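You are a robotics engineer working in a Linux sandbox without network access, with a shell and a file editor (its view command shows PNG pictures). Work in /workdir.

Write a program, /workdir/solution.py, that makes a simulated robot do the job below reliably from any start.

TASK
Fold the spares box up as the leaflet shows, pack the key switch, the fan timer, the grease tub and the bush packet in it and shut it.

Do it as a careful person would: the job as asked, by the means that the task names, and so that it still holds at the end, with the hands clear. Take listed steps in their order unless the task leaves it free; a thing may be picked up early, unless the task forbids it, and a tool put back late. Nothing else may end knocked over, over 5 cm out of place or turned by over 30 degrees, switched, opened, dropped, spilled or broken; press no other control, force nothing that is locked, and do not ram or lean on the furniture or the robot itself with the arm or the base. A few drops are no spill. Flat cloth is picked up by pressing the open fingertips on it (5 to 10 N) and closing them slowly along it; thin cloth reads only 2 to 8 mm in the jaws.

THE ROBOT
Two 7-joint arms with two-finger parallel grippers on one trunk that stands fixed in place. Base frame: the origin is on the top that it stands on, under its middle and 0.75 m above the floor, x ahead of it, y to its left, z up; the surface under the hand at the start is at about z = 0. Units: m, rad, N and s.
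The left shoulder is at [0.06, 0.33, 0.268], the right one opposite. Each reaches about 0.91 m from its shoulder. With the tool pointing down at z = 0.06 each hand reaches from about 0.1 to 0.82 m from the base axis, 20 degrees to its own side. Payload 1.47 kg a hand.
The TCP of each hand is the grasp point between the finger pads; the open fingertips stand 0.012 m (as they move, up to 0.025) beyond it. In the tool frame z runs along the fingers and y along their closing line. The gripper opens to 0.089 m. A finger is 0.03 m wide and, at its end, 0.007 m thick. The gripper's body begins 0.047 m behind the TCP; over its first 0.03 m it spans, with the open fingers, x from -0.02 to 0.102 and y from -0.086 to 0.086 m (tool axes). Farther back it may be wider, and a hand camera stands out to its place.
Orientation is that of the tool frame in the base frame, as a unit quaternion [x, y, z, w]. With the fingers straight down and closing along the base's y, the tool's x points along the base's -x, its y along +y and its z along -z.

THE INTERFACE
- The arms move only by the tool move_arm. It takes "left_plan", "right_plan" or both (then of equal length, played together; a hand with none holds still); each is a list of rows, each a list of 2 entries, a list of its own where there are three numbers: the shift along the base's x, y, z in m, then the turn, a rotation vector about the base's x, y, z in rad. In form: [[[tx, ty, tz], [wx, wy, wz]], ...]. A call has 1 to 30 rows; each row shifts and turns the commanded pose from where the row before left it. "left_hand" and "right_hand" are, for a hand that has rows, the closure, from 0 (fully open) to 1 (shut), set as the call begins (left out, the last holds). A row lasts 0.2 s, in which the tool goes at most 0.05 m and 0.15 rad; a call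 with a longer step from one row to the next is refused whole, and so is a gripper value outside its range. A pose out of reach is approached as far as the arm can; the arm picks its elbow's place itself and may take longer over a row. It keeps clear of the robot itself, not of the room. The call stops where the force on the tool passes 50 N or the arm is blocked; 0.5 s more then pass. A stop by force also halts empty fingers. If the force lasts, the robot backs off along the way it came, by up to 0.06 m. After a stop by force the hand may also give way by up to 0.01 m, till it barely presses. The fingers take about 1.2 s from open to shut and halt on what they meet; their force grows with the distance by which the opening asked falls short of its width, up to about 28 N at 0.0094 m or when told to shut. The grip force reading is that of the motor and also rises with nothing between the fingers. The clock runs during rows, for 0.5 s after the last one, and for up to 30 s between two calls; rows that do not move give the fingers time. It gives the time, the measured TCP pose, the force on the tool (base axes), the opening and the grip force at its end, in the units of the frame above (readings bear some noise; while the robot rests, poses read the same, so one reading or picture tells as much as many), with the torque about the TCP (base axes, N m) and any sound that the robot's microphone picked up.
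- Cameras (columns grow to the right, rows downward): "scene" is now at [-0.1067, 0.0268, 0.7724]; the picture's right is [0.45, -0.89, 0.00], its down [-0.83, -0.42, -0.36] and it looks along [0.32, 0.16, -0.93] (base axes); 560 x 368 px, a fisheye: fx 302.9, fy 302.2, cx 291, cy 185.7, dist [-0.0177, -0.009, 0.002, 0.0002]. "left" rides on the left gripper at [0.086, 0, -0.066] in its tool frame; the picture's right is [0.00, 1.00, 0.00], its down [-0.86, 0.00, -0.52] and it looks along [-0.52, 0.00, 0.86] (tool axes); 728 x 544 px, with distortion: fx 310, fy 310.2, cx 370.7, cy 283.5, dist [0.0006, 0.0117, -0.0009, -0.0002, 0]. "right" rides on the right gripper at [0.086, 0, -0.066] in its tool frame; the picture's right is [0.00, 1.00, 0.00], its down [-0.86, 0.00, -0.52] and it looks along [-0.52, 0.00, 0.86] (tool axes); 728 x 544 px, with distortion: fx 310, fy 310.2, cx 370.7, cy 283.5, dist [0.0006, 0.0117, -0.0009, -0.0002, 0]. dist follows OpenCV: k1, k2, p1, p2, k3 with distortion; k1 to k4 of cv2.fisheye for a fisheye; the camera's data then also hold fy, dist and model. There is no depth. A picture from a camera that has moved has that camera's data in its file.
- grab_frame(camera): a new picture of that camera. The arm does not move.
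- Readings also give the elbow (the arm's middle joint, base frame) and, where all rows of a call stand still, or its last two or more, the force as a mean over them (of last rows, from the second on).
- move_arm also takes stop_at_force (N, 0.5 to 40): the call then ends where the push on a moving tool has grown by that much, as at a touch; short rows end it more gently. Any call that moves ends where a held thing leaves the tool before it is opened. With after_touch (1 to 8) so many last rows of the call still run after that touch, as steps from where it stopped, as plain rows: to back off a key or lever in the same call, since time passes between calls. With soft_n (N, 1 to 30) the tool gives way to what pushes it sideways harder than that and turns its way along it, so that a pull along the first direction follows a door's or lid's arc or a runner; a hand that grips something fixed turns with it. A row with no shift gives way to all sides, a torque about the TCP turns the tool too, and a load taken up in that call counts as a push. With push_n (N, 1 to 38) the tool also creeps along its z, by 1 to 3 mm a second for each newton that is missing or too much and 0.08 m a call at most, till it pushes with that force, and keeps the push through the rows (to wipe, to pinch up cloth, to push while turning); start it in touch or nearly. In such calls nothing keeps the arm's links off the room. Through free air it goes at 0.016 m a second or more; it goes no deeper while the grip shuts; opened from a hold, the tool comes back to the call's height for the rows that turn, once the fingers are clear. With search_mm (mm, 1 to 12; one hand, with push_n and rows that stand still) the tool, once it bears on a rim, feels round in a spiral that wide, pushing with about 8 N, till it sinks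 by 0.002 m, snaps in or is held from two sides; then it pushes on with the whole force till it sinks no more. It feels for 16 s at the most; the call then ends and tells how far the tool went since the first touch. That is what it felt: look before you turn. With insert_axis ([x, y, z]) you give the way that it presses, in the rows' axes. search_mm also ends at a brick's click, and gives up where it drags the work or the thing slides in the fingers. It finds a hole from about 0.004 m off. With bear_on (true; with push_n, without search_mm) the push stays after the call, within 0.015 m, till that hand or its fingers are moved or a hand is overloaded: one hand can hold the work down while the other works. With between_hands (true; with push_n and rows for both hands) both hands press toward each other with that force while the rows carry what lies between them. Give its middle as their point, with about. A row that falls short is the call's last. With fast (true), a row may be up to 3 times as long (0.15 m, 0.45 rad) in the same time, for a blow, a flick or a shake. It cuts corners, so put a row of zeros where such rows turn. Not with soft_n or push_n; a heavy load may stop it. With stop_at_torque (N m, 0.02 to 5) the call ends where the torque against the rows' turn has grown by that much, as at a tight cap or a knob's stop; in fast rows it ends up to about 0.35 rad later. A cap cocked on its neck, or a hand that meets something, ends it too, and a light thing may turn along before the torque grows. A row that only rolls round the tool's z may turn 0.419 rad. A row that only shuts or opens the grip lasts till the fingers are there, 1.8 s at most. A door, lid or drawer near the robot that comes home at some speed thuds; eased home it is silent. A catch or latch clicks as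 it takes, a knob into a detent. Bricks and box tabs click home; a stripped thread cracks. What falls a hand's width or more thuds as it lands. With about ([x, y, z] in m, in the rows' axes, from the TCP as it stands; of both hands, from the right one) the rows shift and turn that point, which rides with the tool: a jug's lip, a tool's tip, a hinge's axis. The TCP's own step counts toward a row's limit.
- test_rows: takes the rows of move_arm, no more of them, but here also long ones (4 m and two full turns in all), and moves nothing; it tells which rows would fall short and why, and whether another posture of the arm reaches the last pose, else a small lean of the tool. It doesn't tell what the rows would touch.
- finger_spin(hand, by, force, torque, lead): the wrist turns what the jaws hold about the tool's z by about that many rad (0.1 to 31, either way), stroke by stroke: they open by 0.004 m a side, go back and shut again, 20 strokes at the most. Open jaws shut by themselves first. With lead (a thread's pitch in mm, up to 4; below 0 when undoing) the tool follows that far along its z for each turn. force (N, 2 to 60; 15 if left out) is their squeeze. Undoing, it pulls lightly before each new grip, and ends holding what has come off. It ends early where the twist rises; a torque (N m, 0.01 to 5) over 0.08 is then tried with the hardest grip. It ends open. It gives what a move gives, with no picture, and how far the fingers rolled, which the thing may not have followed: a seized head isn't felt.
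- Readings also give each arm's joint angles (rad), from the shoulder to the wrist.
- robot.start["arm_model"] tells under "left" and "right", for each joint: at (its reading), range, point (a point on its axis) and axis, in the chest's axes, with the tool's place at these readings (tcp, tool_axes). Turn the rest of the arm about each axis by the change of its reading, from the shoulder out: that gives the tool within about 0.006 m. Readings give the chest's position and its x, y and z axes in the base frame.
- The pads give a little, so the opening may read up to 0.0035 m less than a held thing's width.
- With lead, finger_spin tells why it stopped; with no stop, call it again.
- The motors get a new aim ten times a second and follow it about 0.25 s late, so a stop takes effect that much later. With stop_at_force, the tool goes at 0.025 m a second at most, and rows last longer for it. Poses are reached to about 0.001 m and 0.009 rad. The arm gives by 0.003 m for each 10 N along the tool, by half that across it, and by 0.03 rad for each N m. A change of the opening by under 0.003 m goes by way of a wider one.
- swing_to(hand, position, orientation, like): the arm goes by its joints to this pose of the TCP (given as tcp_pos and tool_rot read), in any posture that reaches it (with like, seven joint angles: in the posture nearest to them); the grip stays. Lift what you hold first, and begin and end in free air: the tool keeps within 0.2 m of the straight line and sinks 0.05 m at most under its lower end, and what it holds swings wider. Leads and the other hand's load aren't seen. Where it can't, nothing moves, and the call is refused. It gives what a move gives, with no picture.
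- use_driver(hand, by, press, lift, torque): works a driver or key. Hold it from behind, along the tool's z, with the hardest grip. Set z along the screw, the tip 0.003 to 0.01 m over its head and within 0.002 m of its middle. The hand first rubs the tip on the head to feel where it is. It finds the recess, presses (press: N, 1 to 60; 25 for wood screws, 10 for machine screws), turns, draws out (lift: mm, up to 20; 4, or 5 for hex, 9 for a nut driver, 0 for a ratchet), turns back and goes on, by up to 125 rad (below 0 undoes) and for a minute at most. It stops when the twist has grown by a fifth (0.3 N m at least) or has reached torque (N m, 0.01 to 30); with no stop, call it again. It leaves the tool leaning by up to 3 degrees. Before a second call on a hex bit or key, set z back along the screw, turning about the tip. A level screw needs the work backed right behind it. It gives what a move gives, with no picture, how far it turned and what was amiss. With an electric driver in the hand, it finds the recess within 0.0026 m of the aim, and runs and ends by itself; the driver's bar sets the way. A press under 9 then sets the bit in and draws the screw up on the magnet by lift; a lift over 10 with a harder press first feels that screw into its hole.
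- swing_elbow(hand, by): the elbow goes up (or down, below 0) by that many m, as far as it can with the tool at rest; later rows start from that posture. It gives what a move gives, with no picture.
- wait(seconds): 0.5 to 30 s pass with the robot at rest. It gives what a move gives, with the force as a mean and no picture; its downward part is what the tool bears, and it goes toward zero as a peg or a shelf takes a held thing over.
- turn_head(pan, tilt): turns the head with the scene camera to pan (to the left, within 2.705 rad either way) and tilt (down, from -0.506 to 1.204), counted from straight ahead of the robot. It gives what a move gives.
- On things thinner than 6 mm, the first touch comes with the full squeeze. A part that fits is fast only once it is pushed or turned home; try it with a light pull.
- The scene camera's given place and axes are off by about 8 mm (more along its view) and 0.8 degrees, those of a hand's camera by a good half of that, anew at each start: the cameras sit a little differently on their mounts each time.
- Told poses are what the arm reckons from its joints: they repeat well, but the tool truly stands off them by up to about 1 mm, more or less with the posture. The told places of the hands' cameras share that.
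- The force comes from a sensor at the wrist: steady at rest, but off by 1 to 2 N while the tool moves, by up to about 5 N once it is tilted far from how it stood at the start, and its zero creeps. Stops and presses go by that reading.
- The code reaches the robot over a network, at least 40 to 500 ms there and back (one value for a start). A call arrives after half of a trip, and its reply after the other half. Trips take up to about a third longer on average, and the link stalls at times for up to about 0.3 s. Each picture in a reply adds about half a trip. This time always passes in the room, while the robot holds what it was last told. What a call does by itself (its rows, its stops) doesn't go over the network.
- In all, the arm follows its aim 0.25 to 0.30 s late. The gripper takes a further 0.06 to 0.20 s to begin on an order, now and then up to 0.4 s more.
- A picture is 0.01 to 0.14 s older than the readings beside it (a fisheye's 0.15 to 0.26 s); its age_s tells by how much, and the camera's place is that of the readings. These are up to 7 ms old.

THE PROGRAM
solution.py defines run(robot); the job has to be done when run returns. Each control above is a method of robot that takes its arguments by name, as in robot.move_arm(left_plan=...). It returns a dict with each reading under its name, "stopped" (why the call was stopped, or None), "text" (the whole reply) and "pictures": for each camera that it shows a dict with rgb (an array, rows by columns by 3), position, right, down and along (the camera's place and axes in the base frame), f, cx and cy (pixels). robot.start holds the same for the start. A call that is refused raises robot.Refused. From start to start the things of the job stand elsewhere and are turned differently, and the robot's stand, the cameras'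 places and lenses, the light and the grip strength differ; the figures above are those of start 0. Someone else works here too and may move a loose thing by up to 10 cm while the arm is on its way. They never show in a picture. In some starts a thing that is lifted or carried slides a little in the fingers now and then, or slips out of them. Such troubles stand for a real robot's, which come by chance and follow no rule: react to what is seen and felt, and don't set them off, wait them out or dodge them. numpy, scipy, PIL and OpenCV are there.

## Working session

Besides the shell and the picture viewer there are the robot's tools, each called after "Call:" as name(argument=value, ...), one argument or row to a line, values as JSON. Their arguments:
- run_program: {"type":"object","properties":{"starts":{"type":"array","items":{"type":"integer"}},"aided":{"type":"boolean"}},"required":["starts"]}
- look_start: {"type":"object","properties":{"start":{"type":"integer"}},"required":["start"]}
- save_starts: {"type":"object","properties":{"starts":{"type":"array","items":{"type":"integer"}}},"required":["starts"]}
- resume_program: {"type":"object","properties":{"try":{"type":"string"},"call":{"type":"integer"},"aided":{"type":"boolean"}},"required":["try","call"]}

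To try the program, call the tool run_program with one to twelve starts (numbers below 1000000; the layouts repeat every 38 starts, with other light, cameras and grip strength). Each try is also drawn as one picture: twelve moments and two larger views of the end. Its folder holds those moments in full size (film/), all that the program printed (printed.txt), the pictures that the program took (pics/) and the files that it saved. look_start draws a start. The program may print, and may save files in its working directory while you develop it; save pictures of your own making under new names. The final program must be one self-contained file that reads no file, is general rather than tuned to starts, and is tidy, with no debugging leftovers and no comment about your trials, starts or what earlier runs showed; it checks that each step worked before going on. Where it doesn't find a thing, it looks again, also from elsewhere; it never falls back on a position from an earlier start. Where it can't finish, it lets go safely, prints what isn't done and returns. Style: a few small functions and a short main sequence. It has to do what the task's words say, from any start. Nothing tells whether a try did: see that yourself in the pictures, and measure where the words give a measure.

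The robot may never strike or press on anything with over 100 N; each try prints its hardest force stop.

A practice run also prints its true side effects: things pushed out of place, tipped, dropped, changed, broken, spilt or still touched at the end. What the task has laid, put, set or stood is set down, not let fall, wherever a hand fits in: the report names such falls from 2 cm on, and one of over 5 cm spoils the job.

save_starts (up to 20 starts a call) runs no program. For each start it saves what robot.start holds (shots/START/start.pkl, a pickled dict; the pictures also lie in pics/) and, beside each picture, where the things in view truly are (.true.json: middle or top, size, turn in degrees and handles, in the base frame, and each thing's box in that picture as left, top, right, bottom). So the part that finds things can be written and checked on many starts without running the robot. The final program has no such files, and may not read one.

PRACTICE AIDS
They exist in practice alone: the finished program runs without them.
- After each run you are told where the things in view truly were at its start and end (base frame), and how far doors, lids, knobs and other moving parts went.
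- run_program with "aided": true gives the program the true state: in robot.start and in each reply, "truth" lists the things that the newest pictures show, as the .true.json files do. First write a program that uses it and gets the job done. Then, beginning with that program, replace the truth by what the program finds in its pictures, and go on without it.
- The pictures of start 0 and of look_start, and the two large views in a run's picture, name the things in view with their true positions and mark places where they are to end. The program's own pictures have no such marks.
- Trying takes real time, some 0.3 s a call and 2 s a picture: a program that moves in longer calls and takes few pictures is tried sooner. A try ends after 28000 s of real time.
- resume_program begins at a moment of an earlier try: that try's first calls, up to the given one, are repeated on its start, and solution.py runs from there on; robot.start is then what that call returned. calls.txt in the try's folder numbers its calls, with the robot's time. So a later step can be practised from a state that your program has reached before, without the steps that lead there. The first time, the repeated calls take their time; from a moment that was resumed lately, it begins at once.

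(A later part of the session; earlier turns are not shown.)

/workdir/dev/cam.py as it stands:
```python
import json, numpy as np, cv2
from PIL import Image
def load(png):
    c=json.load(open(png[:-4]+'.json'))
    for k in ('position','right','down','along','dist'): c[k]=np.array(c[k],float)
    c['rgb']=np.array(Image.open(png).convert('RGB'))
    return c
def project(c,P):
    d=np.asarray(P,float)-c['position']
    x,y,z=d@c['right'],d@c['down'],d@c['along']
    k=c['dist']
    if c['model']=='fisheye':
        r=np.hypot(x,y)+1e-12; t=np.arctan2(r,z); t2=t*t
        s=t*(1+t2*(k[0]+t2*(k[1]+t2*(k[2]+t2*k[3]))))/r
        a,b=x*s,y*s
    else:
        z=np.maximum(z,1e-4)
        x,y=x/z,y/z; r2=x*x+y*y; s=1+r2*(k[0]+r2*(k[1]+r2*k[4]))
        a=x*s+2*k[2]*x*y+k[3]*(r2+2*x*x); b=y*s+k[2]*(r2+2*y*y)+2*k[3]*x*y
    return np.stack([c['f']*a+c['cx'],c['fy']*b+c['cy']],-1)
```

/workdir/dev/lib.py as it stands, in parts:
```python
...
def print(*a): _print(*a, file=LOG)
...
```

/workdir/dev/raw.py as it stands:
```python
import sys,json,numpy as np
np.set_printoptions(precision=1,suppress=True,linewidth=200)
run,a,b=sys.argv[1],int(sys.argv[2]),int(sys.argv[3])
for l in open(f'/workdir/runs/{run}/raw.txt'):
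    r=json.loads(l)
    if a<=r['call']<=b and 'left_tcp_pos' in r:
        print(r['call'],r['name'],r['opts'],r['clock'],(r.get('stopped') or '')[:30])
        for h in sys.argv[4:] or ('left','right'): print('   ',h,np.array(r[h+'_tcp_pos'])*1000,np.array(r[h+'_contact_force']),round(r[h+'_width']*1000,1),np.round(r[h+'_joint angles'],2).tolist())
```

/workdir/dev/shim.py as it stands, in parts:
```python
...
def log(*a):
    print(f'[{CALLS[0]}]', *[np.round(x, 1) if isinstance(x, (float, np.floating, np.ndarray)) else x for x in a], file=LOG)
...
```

```bash
cd /workdir; awk '/== lid/{p=1} p' runs/044_start29/log.txt | cut -c1-220 | head -40; cat dev/e11.py; cat dev/mont.py
```

```text
[555] == lid t=1041
[561] pressed [-2.3  1.8 15.5] [373.2  -3.4  46.3  79.6   6.7  11.5]
[562] bear [-3.   2.3 17.5] [373.3  -3.5  46.3  79.6   6.7  11.5]
[564] under [ 0.1 -0.4  0.5] [ 285.1 -269.6  102.8 -100.    -6.5  -39.4]
[565] behind [-0.1 -0.7  0.8]
[566] upright [ 0.4 -2.4  0.4]
[567]    snap [329. -74. -10.] BW=91 FW=91 L=19 NW=90 T=77 WT=88
[568] lower 58 [ 0.6 -2.   2.7] [-2.4  1.9 16.8]
[569]    snap [329. -74. -10.] BW=91 FW=91 L=55 NW=90 T=77 WT=88
[571] lower 64 [ 0.  -0.9  3. ] [-0.3 -0.2 -0.6]
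[572]    snap [329. -74. -10.] BW=91 L=61 NW=90 T=77 WT=88
[574] lower 80 [-6.7 -8.1 18.6] [ 1.   3.4 -0.4]
[575]    snap [326. -82. -13.] BW=91 L=73 NW=90 T=82 WT=88
[577] pressed [ 0.3 -2.   4.5] 55.2
[582] scan -165 90
[582]   fit q=63 [327.3 -85.4 -12.4] err [ 1.3 -3.4  0.6] FS=91 NS=91 FFE=90/90 NFE=90/90 FBE=98 NBE=98 FW=84/89 WT=73/88 IW=73/91 BW=64/51 L=35/46 FW=91/91 NW=92/90 T=84/66
[582] scan -57 -22
[582]   fit q=20 [ 25.5 355.2 118.8] err [-300.5  437.2  131.8] FS=89 NS=89 FFE=90/90 NFE=90/90 FBE=98 NBE=98 FW=86/89 WT=73/88 IW=73/91 BW=89/51 L=41/46 FW=90/91 NW=89/90 T=83/66
[582] == lid t=1080
[588] pressed [-3.   2.2 15.6] [373.3 -17.   47.   77.2   7.3  11.5]
[589] bear [-3.   3.6 19.3] [373.3 -17.1  46.9  77.2   7.2  11.5]
[591] under [ 0.1 -0.2  0.1] [ 296.6 -179.3  148.5 -102.5   -8.6  -39.4]
[592] behind [0.1 0.3 0.6]
[593] upright [-0.3 -0.2  1.4]
[594]    snap [326. -82. -13.] BW=69 FW=91 L=53 NW=90 T=66 WT=88
[595] lower 58 [-0.1 -0.3  3.4] [-1.6  1.6 16.6]
[596]    snap [326. -82. -13.] BW=84 L=64 NW=89 T=66 WT=88
[598] lower 64 [-0.5  0.1  1.6] [-0.4 -0.3 -0.4]
[599]    snap [326. -82. -13.] BW=85 L=69 NW=89 T=66 WT=88
[601] lower 80 [-5.5 -6.2 17.1] [ 0.3  2.4 -0.6]
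[602]    snap [322. -94. -15.] BW=91 L=74 NW=89 T=79 WT=88
[604] pressed [ 0.7 -0.8  3.1] 59.4
[610] scan -128 -41
[610]   fit q=35 [334.9 -54.7 -15. ] err [11.9 39.3  0. ] FS=90 NS=91 FFE=90/90 NFE=90/90 FBE=98 NBE=98 FW=85/89 WT=73/88 IW=73/92 BW=57/52 L=18/46 FW=93/91 NW=92/89 T=82/77
[610] scan -47 -17
[610]   fit q=0 [ 36. 360. 126.] err [-287.  454.  141.] FS=89 NS=89 FFE=90/90 NFE=90/90 FBE=98 NBE=98 FW=86/89 WT=73/88 IW=73/92 BW=81/52 L=81/46 FW=90/91 NW=89/89 T=83/77
[628] survey [ 324. -100.  162.] [323. -94. -15.] [268. 144.  72.]
[629]   > left hand out of reach, approached as far as the arm can: row 6 (row 6: the arm would meet the other arm; short by 0.01 m and 0.0 rad)
[630]   > left hand out of reach, approached as far as the arm can: row 2 (row 2: the arm would meet the other arm; short by 0.011 m and 0.0 rad)
[630]   > right hand out of reach, approached as far as the arm can: row 2 (row 2: the arm would meet the other arm; short by 0.022 m and 0.0 rad)

def on_lid(box, x, wall, lid, r, d):
    """A point r along the lid and d off its inner side, with the back wall and the lid raised by these angles."""
    (cw, sw), (c, s) = unit(wall), unit(lid)
    return (x, -71.5 - 45.5 * cw - r * c + d * s), 1.5 + 45.5 * sw + r * s + d * c

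def run(robot):
    arms = Arms(Spy(robot, 284)); A = np.array
    box = A([365, -66.5, 0.])
    def tell(*a, cam=RIGHT): log(*a, arms.force(RIGHT), arms.pose(RIGHT), arms.force(LEFT)); snap(arms, cam)
    def grip(b): return place(box, *on_lid(box, -82, b, b * 0.72, 30, 15), 90, (0, b * 0.72 - 42))
    arms.travel({LEFT: place(box, (45, -20), 90, 80, (24, 6)), RIGHT: place(box, (-100, -170), 90, 90)}); arms.straighten(RIGHT)
    hold(arms, box, LEFT, (40, -35), 80, 25, lean=(24, 6))
    pinch(arms, RIGHT, grip(0), 30)
    for b in (20, 45, 70, 88):
        arms.move(RIGHT, *[grip(a) for a in np.linspace(b - 18, b, 4)], step=6); tell('raise', b)
    arms.move(RIGHT, *[grip(88)] * 25); tell('held', cam=LEFT)
    arms.move(RIGHT, *[grip(a) for a in (80, 70, 60, 55)], step=6); tell('back')
    arms.move(RIGHT, *[grip(55)] * 3, width=30)
    p = arms.aim[RIGHT].copy(); p[1:3] += A([45, 45])
    arms.move(RIGHT, p); arms.lift(RIGHT, 210); arms.lift(LEFT, 80); tell('out', cam='scene')
    arms.travel({RIGHT: place(box, (-20, -250), 210, -90)}, width=0); arms.straighten(RIGHT); tell('look'); box = true_box()
    arms.travel({LEFT: place(box, (30, 79), 56, 90, (5, 12))}); arms.bear(LEFT, 12)
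    def push(b, l, lean, r=50):
        xy, z = on_lid(box, -10, b, b + l, r, -1.5)
        c, s = unit(lean)
        return place(box, (xy[0], xy[1] - HALF_FINGER * c), z + HALF_FINGER * s, -90, (0, lean))
    arms.travel({RIGHT: place(box, (-10, -250), 75, -90, (0, -45))}, z=210); tell('behind')
    for b, l, lean in ((35, 0, -48), (50, 0, -45), (70, 0, -35), (90, 0, -22), (90, 20, -20), (90, 35, -18), (90, 50, -16), (90, 60, -15)):
        arms.move(RIGHT, push(b, l, lean), step=8); tell(b, l, cam=LEFT)
    p = place(box, (30, 92), 54, 90, (5, 5))
    arms.move(LEFT, arms.raised(LEFT, 56), p, step=5)
    arms.move(RIGHT, push(90, 68, -15), step=4); tell(68, cam=LEFT)
    arms.move(LEFT, place(box, (30, 76), 53, 90, (5, 5)), step=4); tell('tuck', cam=LEFT)
    for l in (74, 80):
        arms.move(RIGHT, push(90, l, -15), step=3); tell(l, cam=LEFT)
    arms.move(LEFT, place(box, (30, 130), 75, 90, (0, 25)))
    for l in (86, 90, 94, 98):
        arms.move(RIGHT, push(90, l, -15), step=3); tell(l, cam=LEFT)
    arms.reply.update(arms.robot.wait(seconds=8)); snap(arms, LEFT)
    arms.move(RIGHT, arms.raised(RIGHT, 80), step=3); tell('off', cam=LEFT)
    arms.lift(RIGHT, 200); tell('off')
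    arms.reply.update(arms.robot.wait(seconds=8)); tell('end', cam=LEFT)
import sys
from PIL import Image, ImageDraw
def mont(files, out, cols=2, rot=0, scale=1.0, crop=None):
    ims=[Image.open(f).convert('RGB') for f in files]
    if crop: ims=[i.crop(crop) for i in ims]
    if rot: ims=[i.rotate(rot) for i in ims]
    ims=[i.resize((int(i.width*scale),int(i.height*scale)),Image.LANCZOS) for i in ims]
    w=max(i.width for i in ims); h=max(i.height for i in ims)
    W=Image.new('RGB',(w*cols,h*((len(ims)+cols-1)//cols)))
    for k,i in enumerate(ims):
        ImageDraw.Draw(i).text((3,3),files[k].split('/')[-1],fill=(255,255,0))
        W.paste(i,((k%cols)*w,(k//cols)*h))
    W.save(out)
if __name__=='__main__':
    mont(sys.argv[5:],sys.argv[1],int(sys.argv[2]),int(sys.argv[3]),float(sys.argv[4]))
```

```bash
cd /workdir; ls runs/044_start22/pics/*.png | tail -14; cd runs/044_start22/pics; python3 /workdir/dev/mont.py /tmp/m.png 2 180 1.0 567_left.png 571_left.png 574_left.png 580_left.png
```

```text
runs/044_start22/pics/531_left.png
runs/044_start22/pics/532_right.png
runs/044_start22/pics/535_left.png
runs/044_start22/pics/538_left.png
runs/044_start22/pics/541_left.png
runs/044_start22/pics/547_left.png
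runs/044_start22/pics/552_left.png
runs/044_start22/pics/553_right.png
runs/044_start22/pics/565_left.png
runs/044_start22/pics/567_left.png
runs/044_start22/pics/571_left.png
runs/044_start22/pics/574_left.png
runs/044_start22/pics/580_left.png
runs/044_start22/pics/581_right.png
```

View /tmp/m.png

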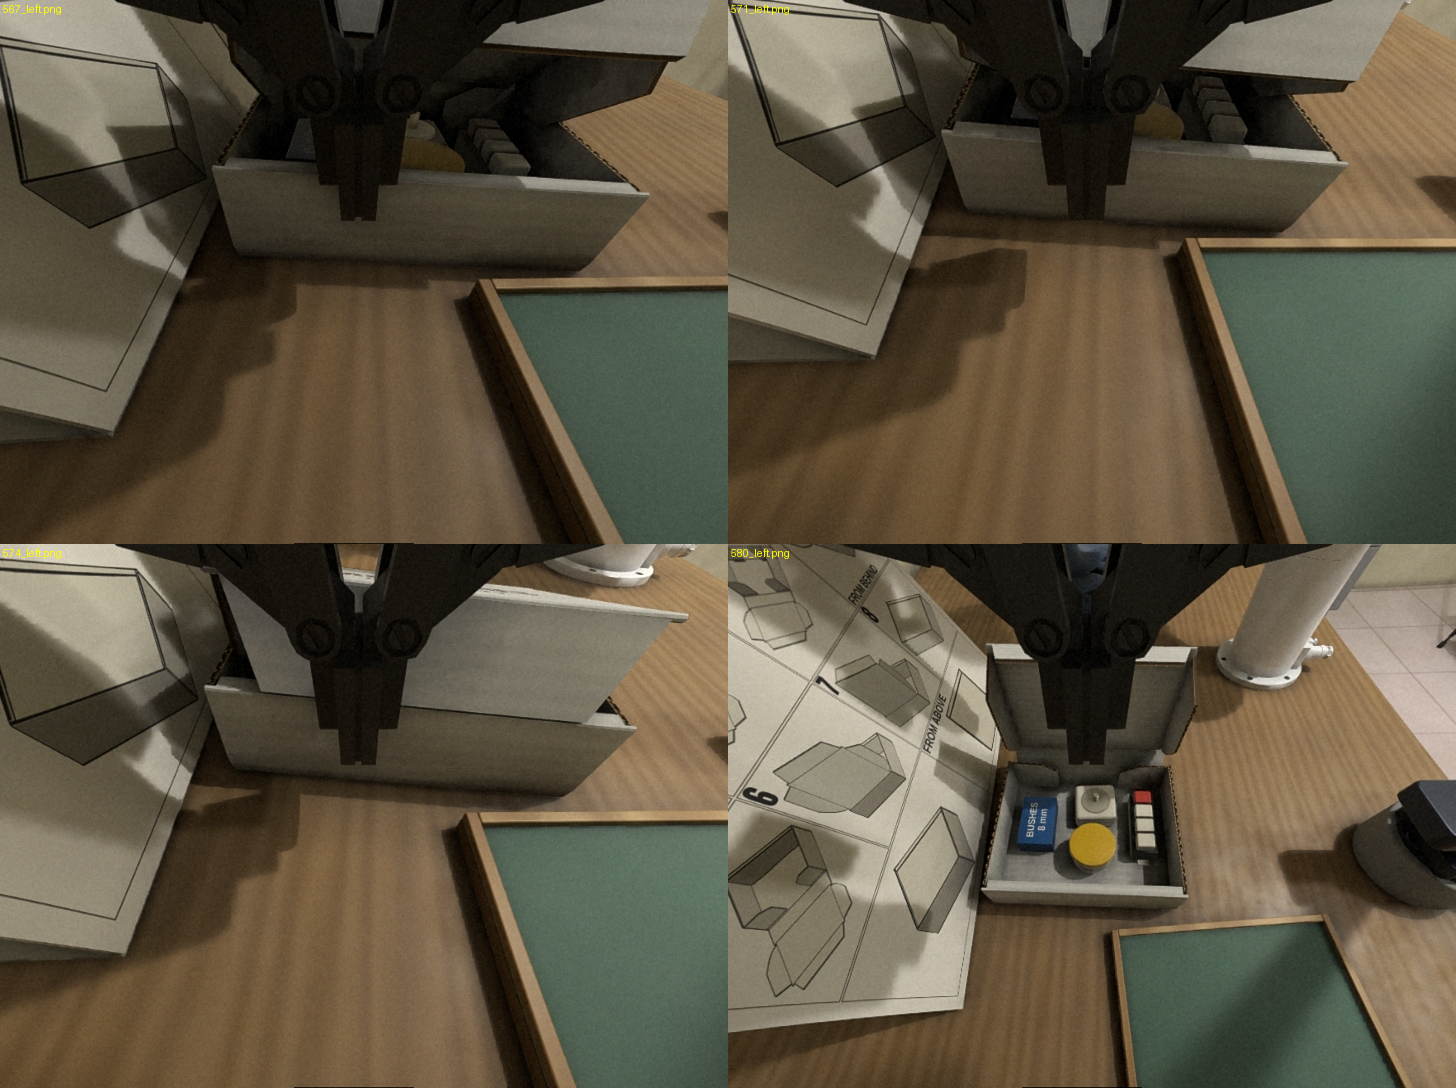

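```bash
cd /workdir; python3 dev/raw.py 044_start22 509 524 | cut -c1-150; grep -E "^\[(49[0-9]|50[0-2])\]" runs/044_start22/log.txt | cut -c1-200| tail -4; tail -32 runs/036_start2/log.txt | cut -c1-170
```

```text
509 move_arm {'push_n': 17.538661166134233, 'bear_on': True} 906.4 
    left [365.9  63.   69.3] [-3.5  1.6 18.4] 0.0 [0.64, 0.05, 0.02, 2.52, 0.45, 0.54, 1.83]
    right [ 319.9 -292.4  243.6] [0.4 0.4 0.3] 0.0 [0.39, -0.83, -0.68, 2.68, 0.23, 1.25, 1.4]
510 move_arm {} 907.7 
    left [366.   63.   69.3] [-3.4  1.5 18.1] 0.0 [0.64, 0.05, 0.02, 2.52, 0.45, 0.54, 1.83]
    right [ 320.2 -292.7  130.9] [0.1 0.5 0.3] 0.0 [0.5, -0.62, -0.9, 2.85, 0.25, 0.93, 1.15]
511 move_arm {} 909.6 
    left [366.1  63.   69.3] [-3.2  1.3 18.3] 0.0 [0.64, 0.05, 0.02, 2.52, 0.45, 0.54, 1.83]
    right [ 320.7 -236.7  119.3] [0.4 0.4 0.5] 0.0 [0.63, -0.61, -0.82, 2.92, 0.39, 0.76, 1.2]
512 move_arm {} 912.9 
    left [366.2  62.9  69.3] [-3.   1.1 18.1] 0.0 [0.64, 0.05, 0.02, 2.52, 0.45, 0.54, 1.83]
    right [ 321.5 -157.5   97.6] [0.3 0.1 0.3] 0.0 [1.02, -0.48, -0.8, 2.94, 0.7, 0.47, 1.21]
513 move_arm {} 915.2 
    left [366.3  63.2  69.3] [-2.   2.2 17.7] 0.0 [0.64, 0.05, 0.02, 2.52, 0.45, 0.54, 1.83]
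    right [321.6 -96.3 110.9] [ 0.4 -2.6  0.1] 0.0 [0.9, -0.32, -0.28, 2.8, 0.43, 0.48, 1.84]
515 move_arm {} 917.7 
    left [366.2  63.   69.2] [-1.8  1.4 17.4] 0.0 [0.64, 0.05, 0.02, 2.52, 0.45, 0.54, 1.83]
    right [321.8 -70.4  94.4] [ 0.3 -2.1  1.8] 0.0 [0.91, -0.18, -0.18, 2.73, 0.39, 0.44, 1.97]
517 move_arm {} 919.9 
    left [362.9  79.8  68.6] [ 0.8 -0.2  0.3] 0.0 [0.65, 0.05, 0.0, 2.5, 0.2, 0.62, 2.06]
    right [321.8 -70.6  94.9] [ 0.2 -0.7  1.8] 0.0 [0.91, -0.19, -0.18, 2.73, 0.39, 0.45, 1.97]
518 move_arm {} 921.0 
    left [362.8  79.6  68.6] [ 0.8 -0.3  0.3] 0.0 [0.65, 0.05, 0.0, 2.5, 0.2, 0.62, 2.06]
    right [321.9 -67.8  90.6] [ 0.2 -1.2  2.3] 0.0 [0.92, -0.17, -0.18, 2.73, 0.41, 0.43, 1.96]
520 move_arm {} 922.9 
    left [362.9  61.1  68.3] [1.6 2.7 0.8] 0.0 [0.67, 0.09, 0.02, 2.46, 0.19, 0.63, 2.1]
    right [321.7 -68.   90.2] [-0.2 -1.5  1.5] 0.0 [0.92, -0.17, -0.18, 2.73, 0.41, 0.43, 1.96]
521 move_arm {} 924.4 
    left [363.   61.4  68.2] [1.9 3.3 0. ] 0.0 [0.67, 0.09, 0.02, 2.46, 0.19, 0.63, 2.1]
    right [322.4 -64.1  82. ] [-5.4 -8.7 16.5] 0.0 [0.93, -0.13, -0.18, 2.72, 0.45, 0.4, 1.92]
523 move_arm {} 925.7 
    left [362.  109.5  95.1] [ 0.9 -0.5  0.5] 0.0 [0.61, -0.07, -0.03, 2.54, 0.18, 0.7, 2.02]
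    right [322.8 -62.5  79.3] [-1.1 -2.3  8.2] 0.0 [0.94, -0.12, -0.18, 2.72, 0.46, 0.39, 1.93]
524 move_arm {'stop_at_force': 12} 927.2 stopped in row 4 (right hand):
    left [362.4 109.3  95. ] [ 0.7 -0.2  0.2] 0.0 [0.61, -0.07, -0.03, 2.54, 0.18, 0.71, 2.02]
    right [322.9 -62.5  78.9] [ 0.7 -0.6  4.2] 0.0 [0.94, -0.11, -0.18, 2.72, 0.46, 0.39, 1.92]
[502]   fit q=71 [331.8 -19.5  -0.4] err [-0.2  0.5 -0.4] FS=89 NS=88 FFE=90/90 NFE=90/90 FBE=94 NBE=92 FW=88/89 WT=103/87 IW=102/92 BW=44/42 L=4/6 FW=94/91 NW=84/87 T=81/78
[502]   fit q=14 [ 334.7 -130.  -176.1] err [   2.7 -110.  -176.1] FS=90 NS=89 FFE=90/90 NFE=90/90 FBE=94 NBE=92 FW=91/89 WT=97/87 IW=97/92 BW=41/42 L=2/6 FW=91/91 NW=84/87 T=82/78
[502]   truly bush packet along/across [-0.1 -2.3] yaw -0.6 z [0.003, 0.025] tilt 0 age 0
[502] == lid t=894
[334]    snap left t=508 J3 -0.3 -0.1 BEf=89 BEn=89 BW=88 FW=90 LID=-6 Sf=89 TUCK=82 WT=88 Wf=86 Wn=88 box=[0.364, -0.056, 0.002],177.0,0
[335] 90 20 [ 1.  -1.3  0.8] [ 351.5 -133.4   89.8  -92.2   -0.9  -20.2] [-1.   2.9 12.4]
[336]    snap left t=509 J3 -0.3 -0.0 BEf=90 BEn=90 BW=90 FW=91 LID=10 Sf=89 TUCK=82 WT=88 Wf=86 Wn=88 box=[0.364, -0.056, 0.002],177.0,0
[337] 90 35 [ 1.7 -2.4  1.2] [ 351.7 -122.4   84.9  -92.5   -0.9  -18.2] [-1.   3.  12.3]
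[338]    snap left t=510 J3 -0.3 0.0 BEf=90 BEn=90 BW=91 FW=91 LID=25 Sf=89 TUCK=82 WT=88 Wf=86 Wn=88 box=[0.364, -0.056, 0.002],177.0,0
[339] 90 50 [ 0.7 -1.6  2.6] [ 352.3 -112.    77.2  -92.1   -0.7  -16. ] [-1.   2.8 12.2]
[340]    snap left t=512 J3 -0.3 0.1 BEf=90 BEn=90 BW=91 FW=91 LID=42 Sf=89 TUCK=82 WT=88 Wf=86 Wn=88 box=[0.364, -0.056, 0.002],177.0,0
[341] 90 60 [ 0.9 -1.4  2.7] [ 352.5 -107.1   70.3  -92.1   -0.8  -14.8] [-1.   2.8 12.2]
[342]    snap left t=513 J3 -0.3 0.1 BEf=90 BEn=90 BW=91 FW=91 LID=53 Sf=89 TUCK=82 WT=88 Wf=87 Wn=88 box=[0.364, -0.056, 0.002],177.0,0
[344] 68 [ 0.6 -0.3  3. ] [ 352.6 -103.6   64.3  -92.    -0.7  -14.9] [-0.3  0.1 -0.4]
[345]    snap left t=516 J3 -0.3 0.1 BEf=90 BEn=90 BW=90 FW=89 LID=62 Sn=89 TUCK=82 WT=88 Wf=87 Wn=88 box=[0.364, -0.056, 0.002],177.0,0
[346] tuck [-0.4 -2.2  5.8] [ 352.7 -103.9   65.4  -92.    -0.7  -14.9] [-0.3  3.5  1.9]
[347]    snap left t=518 J3 -0.3 0.1 BEf=90 BEn=90 BW=91 FW=90 IW=91 LID=60 TUCK=99 WT=88 Wf=87 Wn=88 box=[0.364, -0.056, 0.002],177.0,0
[348] 74 [-0.1 -1.7  5.4] [ 352.9 -102.6   60.5  -92.    -0.8  -15. ] [-0.1  3.   1.7]
[349]    snap left t=519 J3 -0.3 0.1 BEf=90 BW=90 FW=90 IW=91 LID=67 Sf=89 TUCK=106 WT=88 Wf=87 Wn=88 box=[0.364, -0.056, 0.002],177.0,0
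[350] 80 [-0.4 -1.2  6.1] [ 353.1 -100.6   55.6  -92.    -0.8  -15. ] [0.  2.7 1.8]
[351]    snap left t=520 J3 -0.3 0.1 BEf=90 BW=90 FW=90 IW=91 LID=74 Sf=89 TUCK=109 WT=88 Wf=87 Wn=88 box=[0.364, -0.056, 0.002],177.0,0
[353] 86 [-1.2 -1.4  9.2] [353.1 -99.7  51.8 -92.   -0.8 -14.7] [-0.2  0.2 -0.3]
[354]    snap left t=523 J3 -0.3 0.1 BEf=90 BW=91 FW=89 LID=90 Sf=89 Sn=89 TUCK=90 WT=88 Wf=88 Wn=88 box=[0.364, -0.056, 0.002],177.0,0
[355] 90 [-4.1 -2.2 17.1] [353.3 -99.6  51.3 -92.   -0.8 -14.7] [-0.3  0.2 -0.3]
[356]    snap left t=524 J3 -0.3 0.1 BEf=90 BW=91 FW=89 LID=92 Sf=89 Sn=89 TUCK=89 WT=88 Wf=88 Wn=88 box=[0.364, -0.056, 0.001],177.0,0
[357] 94 [-7.2 -3.2 25. ] [353.8 -99.4  51.  -91.9  -0.7 -14.4] [-0.2  0.1 -0.4]
[358]    snap left t=525 J3 -0.3 0.1 BEf=90 BW=91 FW=89 LID=92 Sf=89 Sn=89 TUCK=88 WT=88 Wf=88 Wn=88 box=[0.365, -0.056, 0.001],177.0,0
[359] 98 [-8.6 -3.3 31.3] [354.7 -99.1  51.1 -92.   -1.  -14.5] [-0.3  0.2 -0.4]
[360]    snap left t=527 J3 -0.3 0.1 BEf=90 BW=91 FW=89 LID=92 Sf=89 Sn=89 TUCK=88 WT=88 Wf=88 Wn=88 box=[0.365, -0.055, 0.001],177.0,0
[362]    snap left t=535 J3 -0.3 0.1 BEf=90 BW=91 FW=89 LID=92 Sf=90 Sn=90 TUCK=88 WT=88 Wf=88 Wn=88 box=[0.368, -0.054, 0.001],177.0,0
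[363] off [0.6 0.3 0.1] [352.5 -99.5  80.3 -92.   -0.7 -14.8] [-0.4  0.2 -0.1]
[364]    snap left t=539 J3 -0.3 0.1 BEf=89 BW=87 FW=89 LID=92 Sf=90 Sn=90 TUCK=87 WT=88 Wf=88 Wn=88 box=[0.364, -0.055, 0.002],177.0,0
[365] off [ 0.7  0.  -0.1] [ 352.  -100.   199.5  -92.1   -0.8  -14.8] [-0.3  0.3 -0.2]
[366]    snap right t=541 J3 -0.3 0.1 FW=89 IW=91 LID=92 Sf=90 Sn=90 TUCK=87 WT=88 Wf=88 Wn=88 box=[0.364, -0.055, 0.002],177.0,0
[367] end [0.5 0.1 0. ] [352.3 -99.8 199.9 -92.1  -0.8 -14.8] [-0.3  0.3 -0.4]
[368]    snap left t=550 J3 -0.3 0.1 FW=89 IW=91 LID=92 Sf=90 Sn=90 TUCK=87 WT=88 Wf=88 Wn=88 box=[0.364, -0.055, 0.002],177.0,0
```

```bash
cd /workdir; cat dev/kin.py; cat dev/dry.py
```

```text
"""Rough arm model: IK with J3 = 0 and sphere clearances."""
import numpy as np
from scipy.spatial.transform import Rotation as Rot
def tool(az, lx=0, ly=0):
    return (Rot.from_rotvec(np.radians([-ly, lx, 0])) * Rot.from_euler('z', az, degrees=True)).as_matrix() @ np.diag([1., -1, -1])
SH = {'left': np.array([0.06, 0.33, 0.268]), 'right': np.array([0.06, -0.33, 0.268])}
L1, L2 = np.hypot(0.293, 0.0525), np.hypot(0.3425, 0.0775)
def arm(h, tcp, R):
    """returns dict of joint points, J4, J7"""
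    S = SH[h]; z = R[:, 2]; P7 = tcp - z * 0.247
    g = S - P7; g[2] = 0; g = g - z * (g @ z); g /= np.linalg.norm(g)
    for _ in range(12):
        W = P7 + 0.076 * g
        d = W - S; D = np.linalg.norm(d); e = d / D
        rad = np.array([d[0], d[1], 0]); rad /= np.linalg.norm(rad)
        n = np.cross([0, 0, 1], rad); up = np.cross(e, n)
        a = np.clip((L1**2 - L2**2 + D * D) / (2 * D), -L1, L1)
        E = S + a * e + np.sqrt(L1**2 - a * a) * up
        f = (W - E) / L2
        ang = np.arctan2(0.0775, 0.3425)
        f5 = Rot.from_rotvec(n * ang).apply(f)
        K = W - f5 * 0.3425
        g2 = -(f5 - z * (f5 @ z))
        if np.linalg.norm(g2) > 1e-3:
            g2 /= np.linalg.norm(g2)
            if g2 @ g < -0.3: g2 = -g2
            g = g * 0.5 + g2 * 0.5; g /= np.linalg.norm(g)
    inner = np.arccos(np.clip((L1**2 + L2**2 - D * D) / (2 * L1 * L2), -1, 1))
    j4 = np.pi - inner + np.arctan2(0.0525, 0.293) + ang
    j7 = np.degrees(np.arccos(np.clip(-g @ R[:, 0], -1, 1)))
    return dict(S=S, E=E, K=K, W=W, P7=P7, j4=j4, j7=j7, D=D)
def seg(a, b, r, n): return [[*(a + (b - a) * t), r] for t in np.linspace(0, 1, n)]
def spheres(h, tcp, R, width=0.0):
    k = arm(h, tcp, R); T = lambda *p: tcp + R @ np.array(p)
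    body = seg(k['S'] * [1, 1, 0], k['S'], 0.06, 8) + seg(k['S'], k['E'], 0.06, 8)
    fore = seg(k['K'], k['W'], 0.048, 10) + seg(k['W'], k['P7'], 0.05, 3) + seg(k['P7'], T(0, 0, -0.15), 0.043, 4)
    hand = []
    for y in (-0.017, 0.017): hand += seg(T(0, y, -0.075), T(0, y, -0.13), 0.033, 3)
    hand += [[*T(0.086, 0, -0.075), 0.02], [*T(0.06, 0, -0.1), 0.012]]
    for s in (-1, 1):
        hand += seg(T(0, s * (width / 2 + 0.003), 0.01), T(0, s * (width / 2 + 0.008), -0.03), 0.012, 3)
        hand += [[*T(0, s * (width * 0.45 + 0.03), -0.055), 0.015]]
    return np.array(body), np.array(fore), np.array(hand), k
def gap(a, b):
    return (np.linalg.norm(a[:, None, :3] - b[None, :, :3], axis=2) - a[:, None, 3] - b[None, :, 3]).min()
POLE = np.array(seg(np.array([0, 0, 0.]), np.array([0, 0, 0.6]), 0.03, 20))
def check(L, Rr, wl=0, wr=0):
    """L, Rr: (tcp, R). returns dict of margins in mm / deg"""
    lb, lf, lh, lk = spheres('left', *L, wl); rb, rf, rh, rk = spheres('right', *Rr, wr)
    l, r = np.vstack([lf, lh]), np.vstack([rf, rh])
    return dict(arms=1e3 * min(gap(l, r), gap(l, rb), gap(r, lb)), hands=1e3 * gap(lh, rh), ownL=1e3 * gap(lh, lb[:8]), ownR=1e3 * gap(rh, rb[:8]),
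                pole=1e3 * min(gap(l, POLE), gap(r, POLE)), j4L=np.degrees(3.159 - lk['j4']), j4R=np.degrees(3.159 - rk['j4']), j7L=175 - lk['j7'], j7R=175 - rk['j7'])
if __name__ == '__main__':
    A = np.array; far = (A([0.3, 0.35, 0.25]), tool(180))
    pr = lambda t, d: print(t, {k: round(float(v)) for k, v in d.items()})
    k = arm('right', A([0.3, -0.15, 0.03]), tool(0)); print(k['j4'], k['j7'], k['E'], '(2.852, 39)')
    k = arm('right', A([0.4526, -0.094, 0.2367]), tool(180)); print(k['j4'], k['j7'], k['E'], '(2.063, 149, .095 -.309 .563)')
    for p, R in (([0.234, -0.277], tool(180)), ([0.23, -0.278], tool(90)), ([0.186, -0.291], tool(180, 24, 7)), ([0.153, -0.302], tool(0, 24, 7)), ([0.124, 0], tool(180)), ([0.074, 0], tool(0))):
        pr(p, check(far, (A([*p, 0.03]), R)))
    Rr = (A([0.3, -0.15, 0.03]), tool(0))
    pr('hh', check((A([0.3, -0.072, 0.03]), tool(180)), Rr))
    pr('hh2', check((A([0.168, -0.134, 0.03]), tool(180)), Rr))
    pr('ob', check((A([0.146, -0.236, 0.03]), tool(180)), (A([0.3, -0.55, 0.25]), tool(180))))
"""Plays solution.py on a robot without physics or vision and reports the least kinematic margins per call."""
import sys, pickle, glob, numpy as np, os, traceback
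sys.path.insert(0,'/workdir/dev'); import kin
from scipy.spatial.transform import Rotation as Rot
from layouts import things
from cam import load
LIM=dict(arms=18,hands=0,ownL=20,ownR=20,pole=5,j4L=-3,j4R=-3,j7L=3,j7R=3)
class Fake:
    class Refused(Exception): pass
    def __init__(s,n):
        s.start=pickle.load(open(f'/workdir/shots/{n}/start.pkl','rb')); s.T=things(n); s.st=dict(s.start); s.n=0; s.start['truth']=list(s.T.values()); s.seen=set()
    def pose(s,h): return np.array(s.st[h+'_tcp_pos']),Rot.from_quat(s.st[h+'_tool_rot']).as_matrix()
    def move_arm(s,**kw):
        s.n+=1; n=len(kw.get('left_plan') or kw.get('right_plan')); assert n<=30; w={}
        stop='stop_at_force' in kw; s.st['clock']+=0.6+0.2*n
        for i in range(n):
            for h in ('left','right'):
                if h+'_plan' in kw:
                    d,r=map(np.array,kw[h+'_plan'][i]); p,R=s.pose(h); roll=np.linalg.norm(np.cross(r,R[:,2]))<0.01 and np.linalg.norm(d)<1e-4
                    assert np.linalg.norm(d)<=0.05 and np.linalg.norm(r)<=(0.419 if roll else 0.15),(d,r)
                    if stop and s.step not in S.THINGS: d=d*0.45
                    s.st[h+'_tcp_pos']=list(p+d); s.st[h+'_tool_rot']=list((Rot.from_rotvec(r)*Rot.from_matrix(R)).as_quat())
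                    if h+'_hand' in kw: s.st[h+'_width']=max(0.089*(1-kw[h+'_hand']),0.009)
            if (i%2==0 or i==n-1) and s.n>1:
                m=kin.check(s.pose('left'),s.pose('right'),s.st['left_width'],s.st['right_width'])
                for k,v in m.items(): w[k]=min(w.get(k,1e9),v)
        bad={k:round(v) for k,v in w.items() if v<LIM[k]}
        where=[f.name+':'+str(f.lineno) for f in traceback.extract_stack() if f.filename.endswith('solution.py') and f.name not in ('run','fold','fold_box','f','play','move','travel','hover','touch')]
        if bad and (where[0],*bad) not in s.seen: s.seen.add((where[0],*bad)); print('  ',s.step,bad,*[np.round(s.pose(h)[0]*1e3) for h in ('left','right')],where[:2])
        return dict(s.st,stopped='touch' if stop else None,text='',truth=[])
    def wait(s,**k): s.n+=1; return dict(s.st,text='')
    turn_head=wait
    def grab_frame(s,camera): return dict(s.st,text='')
    def swing_to(s,hand,position,orientation,like):
        s.st[hand+'_tcp_pos']=position; s.st[hand+'_tool_rot']=orientation; s.st[hand+'_joint angles']=like; s.st['clock']+=1.5; return dict(s.st,text='')
if __name__=='__main__':
    os.chdir('/tmp'); sys.path.insert(0,'/workdir'); import solution as S
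    S.Arms.force=lambda s,h: np.array([0,0,7.]); S.Bench.view=lambda s,c: None; S.Bench.update=lambda s,v,r=None,slack=0: True; S.fit_box=lambda v,b,f,slack: (b,f,1)
    S.search_thing=lambda v,t,a,r: [np.array([*(1000*np.array(f.T[k]['centre'][:2])),f.T[k]['yaw']]) for k in S.THINGS if S.THINGS[k] is t][0]
    S.still_there=lambda *a: True; S.Arms.width=lambda s,h: S.THINGS[f.step].width if f.step in S.THINGS else 9
    class V: mount=np.zeros(6); camera={'model':'x'}
    S.Bench.view=lambda s,c: V
    for n in map(int,sys.argv[1:]):
        f=Fake(n); f.step='start'; S.mark=lambda b,name: (setattr(f,'step',name),f.places.append(tuple(b.box.round().astype(int).tolist())) if tuple(b.box.round()) not in f.places else 0); f.places=[]
        run=glob.glob('/workdir/runs/037_*'); d=[r for r in run if int(r.split('start')[1])%38==n]
        files=[x for x in sorted(glob.glob(d[0]+'/pics/*.png')) if '/000' not in x and 'scene' not in x] if d else [f'/workdir/shots/{n}/pics/000_{c}.png' for c in ('scene','left','right')]
        S.TRUTH.clear(); S.Spy(f); views=[S.View(load(x),np.zeros(6)) for x in files]; S.search_box=lambda v,fo: S.true_box()
        if not hasattr(S,"fr"): S.fr=S.free_room; S.st=S.search_tray
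        S.search_tray=lambda v: np.array([*(1000*np.mean([f.T[k]['centre'][:2] for k in S.THINGS],0)),f.T['key switch']['yaw']]); S.free_room=lambda v,b,fo,t: S.fr(views,b,fo,S.st(views))
        print('layout',n); S.run(f); print('   calls',f.n,'clock',round(f.st['clock']),f.places)
```

```bash
cd /workdir; cat > dev/pins.py <<'E'
import sys,json,glob,re,numpy as np
from scipy.spatial.transform import Rotation as R
B={'left':np.array([60,330]),'right':np.array([60,-330])}
out=[]
for d in sorted(sum([glob.glob(f'runs/{r}_*') for r in sys.argv[1:]],[])):
    rs=[json.loads(l) for l in open(d+'/raw.txt')]
    marks=[(int(m[1]),m[2]) for m in re.finditer(r'\[(\d+)\] == (.*) t=',open(d+'/log.txt').read())]
    for i,r in enumerate(rs):
        if r['opts'].get('bear_on'):
            h=max(B,key=lambda h:max(np.linalg.norm(q[h+'_contact_force']) for q in rs[i-3:i+1]))
            p=np.array(r[h+'_tcp_pos'])*1000; up=-R.from_quat(r[h+'_tool_rot']).apply([0,0,1]); a=p[:2]-24*up[:2]-B[h]; D=np.linalg.norm(a); a/=D
            name=[n for c,n in marks if c<=r['call']][-1]
            F=[q[h+'_contact_force'][2] for q in rs[i-4:i+6] if h+'_contact_force' in q]
            bad=any('50 N' in (q.get('stopped') or '') for q in rs[i-4:i+12])
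            out.append((r[h+'_joint angles'][5],f"{d[5:]:12s}{r['call']:4d} {name:10s} d={D:3.0f} rad={np.degrees(up[:2]@a):3.0f} tan={np.degrees(up[1]*a[0]-up[0]*a[1]):3.0f} J3={r[h+'_joint angles'][2]:5.2f} J6={r[h+'_joint angles'][5]:4.2f} F={np.round(F).astype(int).tolist()} {'BAD' if bad else ''}"))
for j,s in sorted(out):
    if j<0.53 or 'BAD' in s: print(s)
E
python3 dev/pins.py 044 | cut -c1-150
```

```text
044_start23  358 far wing   d=287 rad=-13 tan=-13 J3=-0.84 J6=0.08 F=[26, 37, 18, 8, 8, 3, 3, 3, 3, 3] 
044_start13  204 front wall d=547 rad=-20 tan= -9 J3= 0.33 J6=0.09 F=[4, 13, 20, 23, 27, 27, 27, 27, 27, 27] 
044_start23  320 far wing   d=287 rad=-13 tan=-12 J3=-0.58 J6=0.11 F=[34, 19, 7, 9, 11, 4, 6, 6, 5, 5] 
044_start23  395 far wing   d=282 rad=-12 tan=-13 J3=-0.72 J6=0.12 F=[31, 28, 36, 20, 11, 4, 4, 6, 6, 6] 
044_start23  432 far wing   d=279 rad=-12 tan=-13 J3=-0.65 J6=0.14 F=[28, 32, 27, 45, 8, 3, 3, 4, 4, 4] 
044_start31  517 tuck       d=501 rad=-23 tan= 10 J3=-0.01 J6=0.15 F=[1, 12, 22, 28, 31, 31, 32, 31, 31, 31] 
044_start13  274 far wing   d=371 rad=-16 tan= -9 J3= 0.04 J6=0.15 F=[13, 29, 32, 31, 34, 34, 34, 34, 34, 34] 
044_start0   229 front wall d=289 rad=-12 tan=-18 J3=-1.15 J6=0.17 F=[6, 40, 7, 46, 41, 21, 17, 12, 22, 35] 
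044_start0   321 tuck       d=581 rad=-21 tan= 13 J3= 0.28 J6=0.17 F=[4, 12, 22, 27, 32, 32, 32, 32, 32, 32] 
044_start22  309 tuck       d=594 rad=-22 tan= 12 J3= 0.21 J6=0.18 F=[4, 12, 21, 27, 29, 29, 29, 29, 29, 29] 
044_start23  216 front wall d=345 rad=-14 tan=-17 J3=-1.60 J6=0.20 F=[10, 45, 5, 46, 41, 5, 7, 7, 7, 8] 
044_start31  413 far wing   d=255 rad= -8 tan=-15 J3=-0.59 J6=0.26 F=[22, 42, 14, 8, 8, 4, 6, 6, 6, 6] 
044_start29  368 tuck       d=633 rad=-21 tan= 14 J3= 0.28 J6=0.26 F=[1, 9, 16, 25, 29, 29, 29, 29, 29, 29] 
044_start0   285 far wing   d=236 rad= -8 tan=-16 J3=-0.89 J6=0.28 F=[20, 38, 22, 43, 35, 36, 36, 36, 36, 36] 
044_start31  358 far wing   d=255 rad= -7 tan=-16 J3=-0.74 J6=0.30 F=[19, 42, 19, 7, 7, 4, 5, 5, 5, 6] 
044_start22  218 front wall d=249 rad= -8 tan=-21 J3=-1.20 J6=0.30 F=[5, 29, 24, 28, 28, 29, 29, 28, 28, 28] 
044_start31  101 far side   d=303 rad= -1 tan=  0 J3= 0.16 J6=0.34 F=[12, 26, 31, 32, 35, 35, 35, 35, 35, 35] 
044_start23  102 far side   d=319 rad= -1 tan=  0 J3= 0.14 J6=0.36 F=[10, 25, 31, 31, 36, 36, 36, 36, 36, 33] 
044_start15  110 far side   d=233 rad= -1 tan= -0 J3= 0.12 J6=0.36 F=[11, 27, 31, 32, 32, 32, 32, 32, 32, 32] 
044_start15  208 front wall d=269 rad= -5 tan=-21 J3=-1.13 J6=0.37 F=[6, 30, 19, 42, 29, 31, 30, 30, 31, 30] 
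044_start31  255 front wall d=344 rad=-14 tan=-17 J3=-1.26 J6=0.38 F=[9, 39, 9, 40, 33, 24, 31, 24, 32, 28] 
044_start31  293 front wall d=344 rad=-14 tan=-17 J3=-1.24 J6=0.38 F=[11, 37, 11, 11, 21, 25, 26, 25, 25, 25] 
044_start31  208 front wall d=343 rad=-14 tan=-17 J3=-1.24 J6=0.39 F=[7, 36, 12, 8, 21, 25, 26, 25, 26, 25] 
044_start15  254 front wall d=268 rad= -4 tan=-21 J3=-1.07 J6=0.39 F=[9, 38, 12, 45, 38, 21, 28, 28, 28, 28] 
044_start0    89 far side   d=243 rad= -1 tan= -0 J3= 0.64 J6=0.39 F=[11, 30, 30, 34, 34, 34, 34, 34, 34, 34] 
044_start0   117 far side   d=242 rad= -1 tan= -0 J3= 0.65 J6=0.40 F=[14, 29, 33, 30, 34, 33, 33, 33, 33, 33] 
044_start23  263 front wall d=348 rad=-14 tan=-17 J3=-1.27 J6=0.40 F=[9, 32, 20, 32, 24, 27, 27, 28, 27, 29] 
044_start31  775 lid        d=312 rad= -5 tan= 12 J3=-0.21 J6=0.40 F=[1, 2, 2, 2, 3, 17, 17, 16, 16] 
044_start13  327 tuck       d=410 rad=-19 tan= 17 J3=-0.56 J6=0.41 F=[3, 16, 28, 33, 34, 31, 33, 33, 33, 33] 
044_start31  466 far wing   d=217 rad= -3 tan=-15 J3=-0.69 J6=0.41 F=[20, 38, 22, 42, 36, 36, 36, 36, 36, 36] 
044_start13   86 far side   d=208 rad=  1 tan= -0 J3=-0.09 J6=0.44 F=[14, 29, 33, 34, 33, 33, 33, 33, 34, 33] 
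044_start22  273 far wing   d=204 rad= -1 tan=-17 J3=-0.55 J6=0.48 F=[17, 42, 22, 39, 34, 34, 34, 34, 34, 34] 
044_start29  277 front wall d=210 rad= -3 tan=-18 J3=-1.14 J6=0.48 F=[13, 36, 18, 36, 27, 27, 31, 27, 27, 27] 
044_start22  100 far side   d=199 rad=  3 tan=  0 J3= 0.45 J6=0.52 F=[9, 32, 28, 32, 35, 31, 35, 35, 35, 35] 
044_start15  300 front wall d=419 rad=  0 tan= -0 J3= 0.06 J6=0.52 F=[33, 32, 33, 33, 33, 4, 0, 0, 0, 0] 
044_start15  346 front wall d=418 rad=  1 tan=  0 J3= 0.09 J6=0.52 F=[34, 34, 34, 33, 34, 4, 0, 0, 0, 0] 
```

```bash
cd /workdir; python3 dev/raw.py 044_start23 314 321 right | cut -c1-130 | paste - - | sed 's/move_arm//; s/  */ /g'; python3 dev/raw.py 044_start23 210 218 right | cut -c1-130 | paste - - | sed 's/move_arm//; s/  */ /g'; grep -E "^\[(31[5-9]|320|21[2-7])\]" runs/044_start23/log.txt | cut -c1-200
```

```text
314 {'right_hand': 1.0, 'left_hand': 1.0} 549.2 	 right [ 273. -161.1 31.4] [ 0.4 0.3 -0.2] 0.0 [1.11, -0.27, -0.51, 3.04, 0.67, 0.2, 0.74]
315 {} 550.0 	 right [ 273. -160.9 31.6] [0.3 0.5 0. ] 0.0 [1.11, -0.27, -0.51, 3.04, 0.67, 0.2, 0.74]
316 {} 551.2 	 right [ 274.3 -159.8 29.2] [-12.1 -6.3 33.5] 0.0 [1.15, -0.25, -0.53, 3.04, 0.7, 0.19, 0.73]
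317 {} 552.4 	 right [ 273.8 -160.1 29.1] [-1.1 -1.6 19. ] 0.0 [1.17, -0.26, -0.55, 3.04, 0.73, 0.17, 0.7]
318 {} 553.6 stopped in row 3 (right hand):	 right [ 274.1 -159.6 29.6] [-2.2 0.5 6.7] 0.0 [1.16, -0.26, -0.53, 3.05, 0.73, 0.16, 0.71]
319 {} 554.7 stopped in row 3 (right hand):	 right [ 276.3 -158.3 29.5] [-2.7 -0.1 8.7] 0.0 [1.19, -0.25, -0.55, 3.04, 0.75, 0.14, 0.7]
320 {'push_n': 32.372946775551746, 'bear_on': True} 555.8 stopped in row 3 (right hand):	 right [ 280.1 -154.2 29.1] [-3.7 -1.5 11.3] 0.0 [1.26, -0.23, -0.58, 3.03, 0.81, 0.11, 0.67]
321 {'stop_at_force': 2.0} 557.4 stopped in row 5 (left hand): 	 right [ 280.4 -154.2 29.6] [-1.5 0. 4.5] 0.0 [1.25, -0.24, -0.58, 3.03, 0.81, 0.12, 0.67]
210 {'right_hand': 1.0, 'left_hand': 1.0} 386.3 	 right [ 322.6 -109. 31.8] [-0.1 0.5 -0.4] 0.0 [2.11, -0.13, -1.46, 2.79, 0.95, 0.23, -0.3]
211 {} 387.1 	 right [ 321.3 -109.8 30.6] [ 0.4 0.5 -0.4] 0.0 [2.12, -0.14, -1.46, 2.8, 0.96, 0.2, -0.3]
212 {} 388.3 	 right [ 322.4 -109.1 26.2] [-1.4 -2.5 9.8] 0.0 [2.27, -0.17, -1.61, 2.8, 0.96, 0.17, -0.3]
213 {} 389.5 	 right [ 323. -108.8 25.4] [-12.6 -9.3 45. ] 0.0 [2.3, -0.18, -1.64, 2.8, 0.95, 0.17, -0.3]
214 {} 390.9 	 right [ 319.4 -111.7 26.6] [2.2 2.1 5.3] 0.0 [2.2, -0.15, -1.53, 2.81, 1.02, 0.18, -0.35]
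215 {} 392.1 	 right [ 319.8 -111.6 25.3] [-11.5 -10. 45.6] 0.0 [2.26, -0.14, -1.6, 2.8, 1.0, 0.2, -0.34]
216 {'push_n': 25.961147927870048, 'bear_on': True} 393.3 	 right [ 320.1 -111.7 25.3] [-10.2 -9. 40.6] 0.0 [2.26, -0.14, -1.6, 2.8, 1.01, 0.2, -0.35]
217 {'stop_at_force': 2.0} 394.8 stopped in row 5 (right hand):	 right [ 320.8 -111.2 26.4] [-1.5 -1. 5.2] 0.0 [2.25, -0.14, -1.59, 2.79, 1.01, 0.21, -0.35]
218 {} 396.4 	 right [ 321. -111.2 26.4] [-0.8 -1.5 6.6] 0.0 [2.25, -0.14, -1.59, 2.8, 1.01, 0.21, -0.35]
[215] pressed [-11.5 -10.   45.6] [ 319.7 -102.5    3.1    0.6    0.3  -22.3]
[216] bear [-10.2  -9.   40.6] [ 320.  -102.6    3.1    0.7    0.4  -22.3]
[217]   > stopped in row 5 (right hand): the force on the tool passed its limit at 52 N (the readings are from after the stop); the commanded pose is now the measured one
[318]   > stopped in row 3 (right hand): the force on the tool passed its limit at 54 N (the readings are from after the stop); the commanded pose is now the measured one
[319]   > stopped in row 3 (right hand): the force on the tool passed its limit at 52 N (the readings are from after the stop); the commanded pose is now the measured one
[319] pressed [-2.7 -0.1  8.7] [ 277.  -151.     6.6  -45.2   -1.8  -17.7]
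[320]   > stopped in row 3 (right hand): the force on the tool passed its limit at 56 N (the readings are from after the stop); the commanded pose is now the measured one
[320] bear [-3.7 -1.5 11.3] [ 281.3 -146.9    6.3  -45.5   -2.8  -17.7]
```

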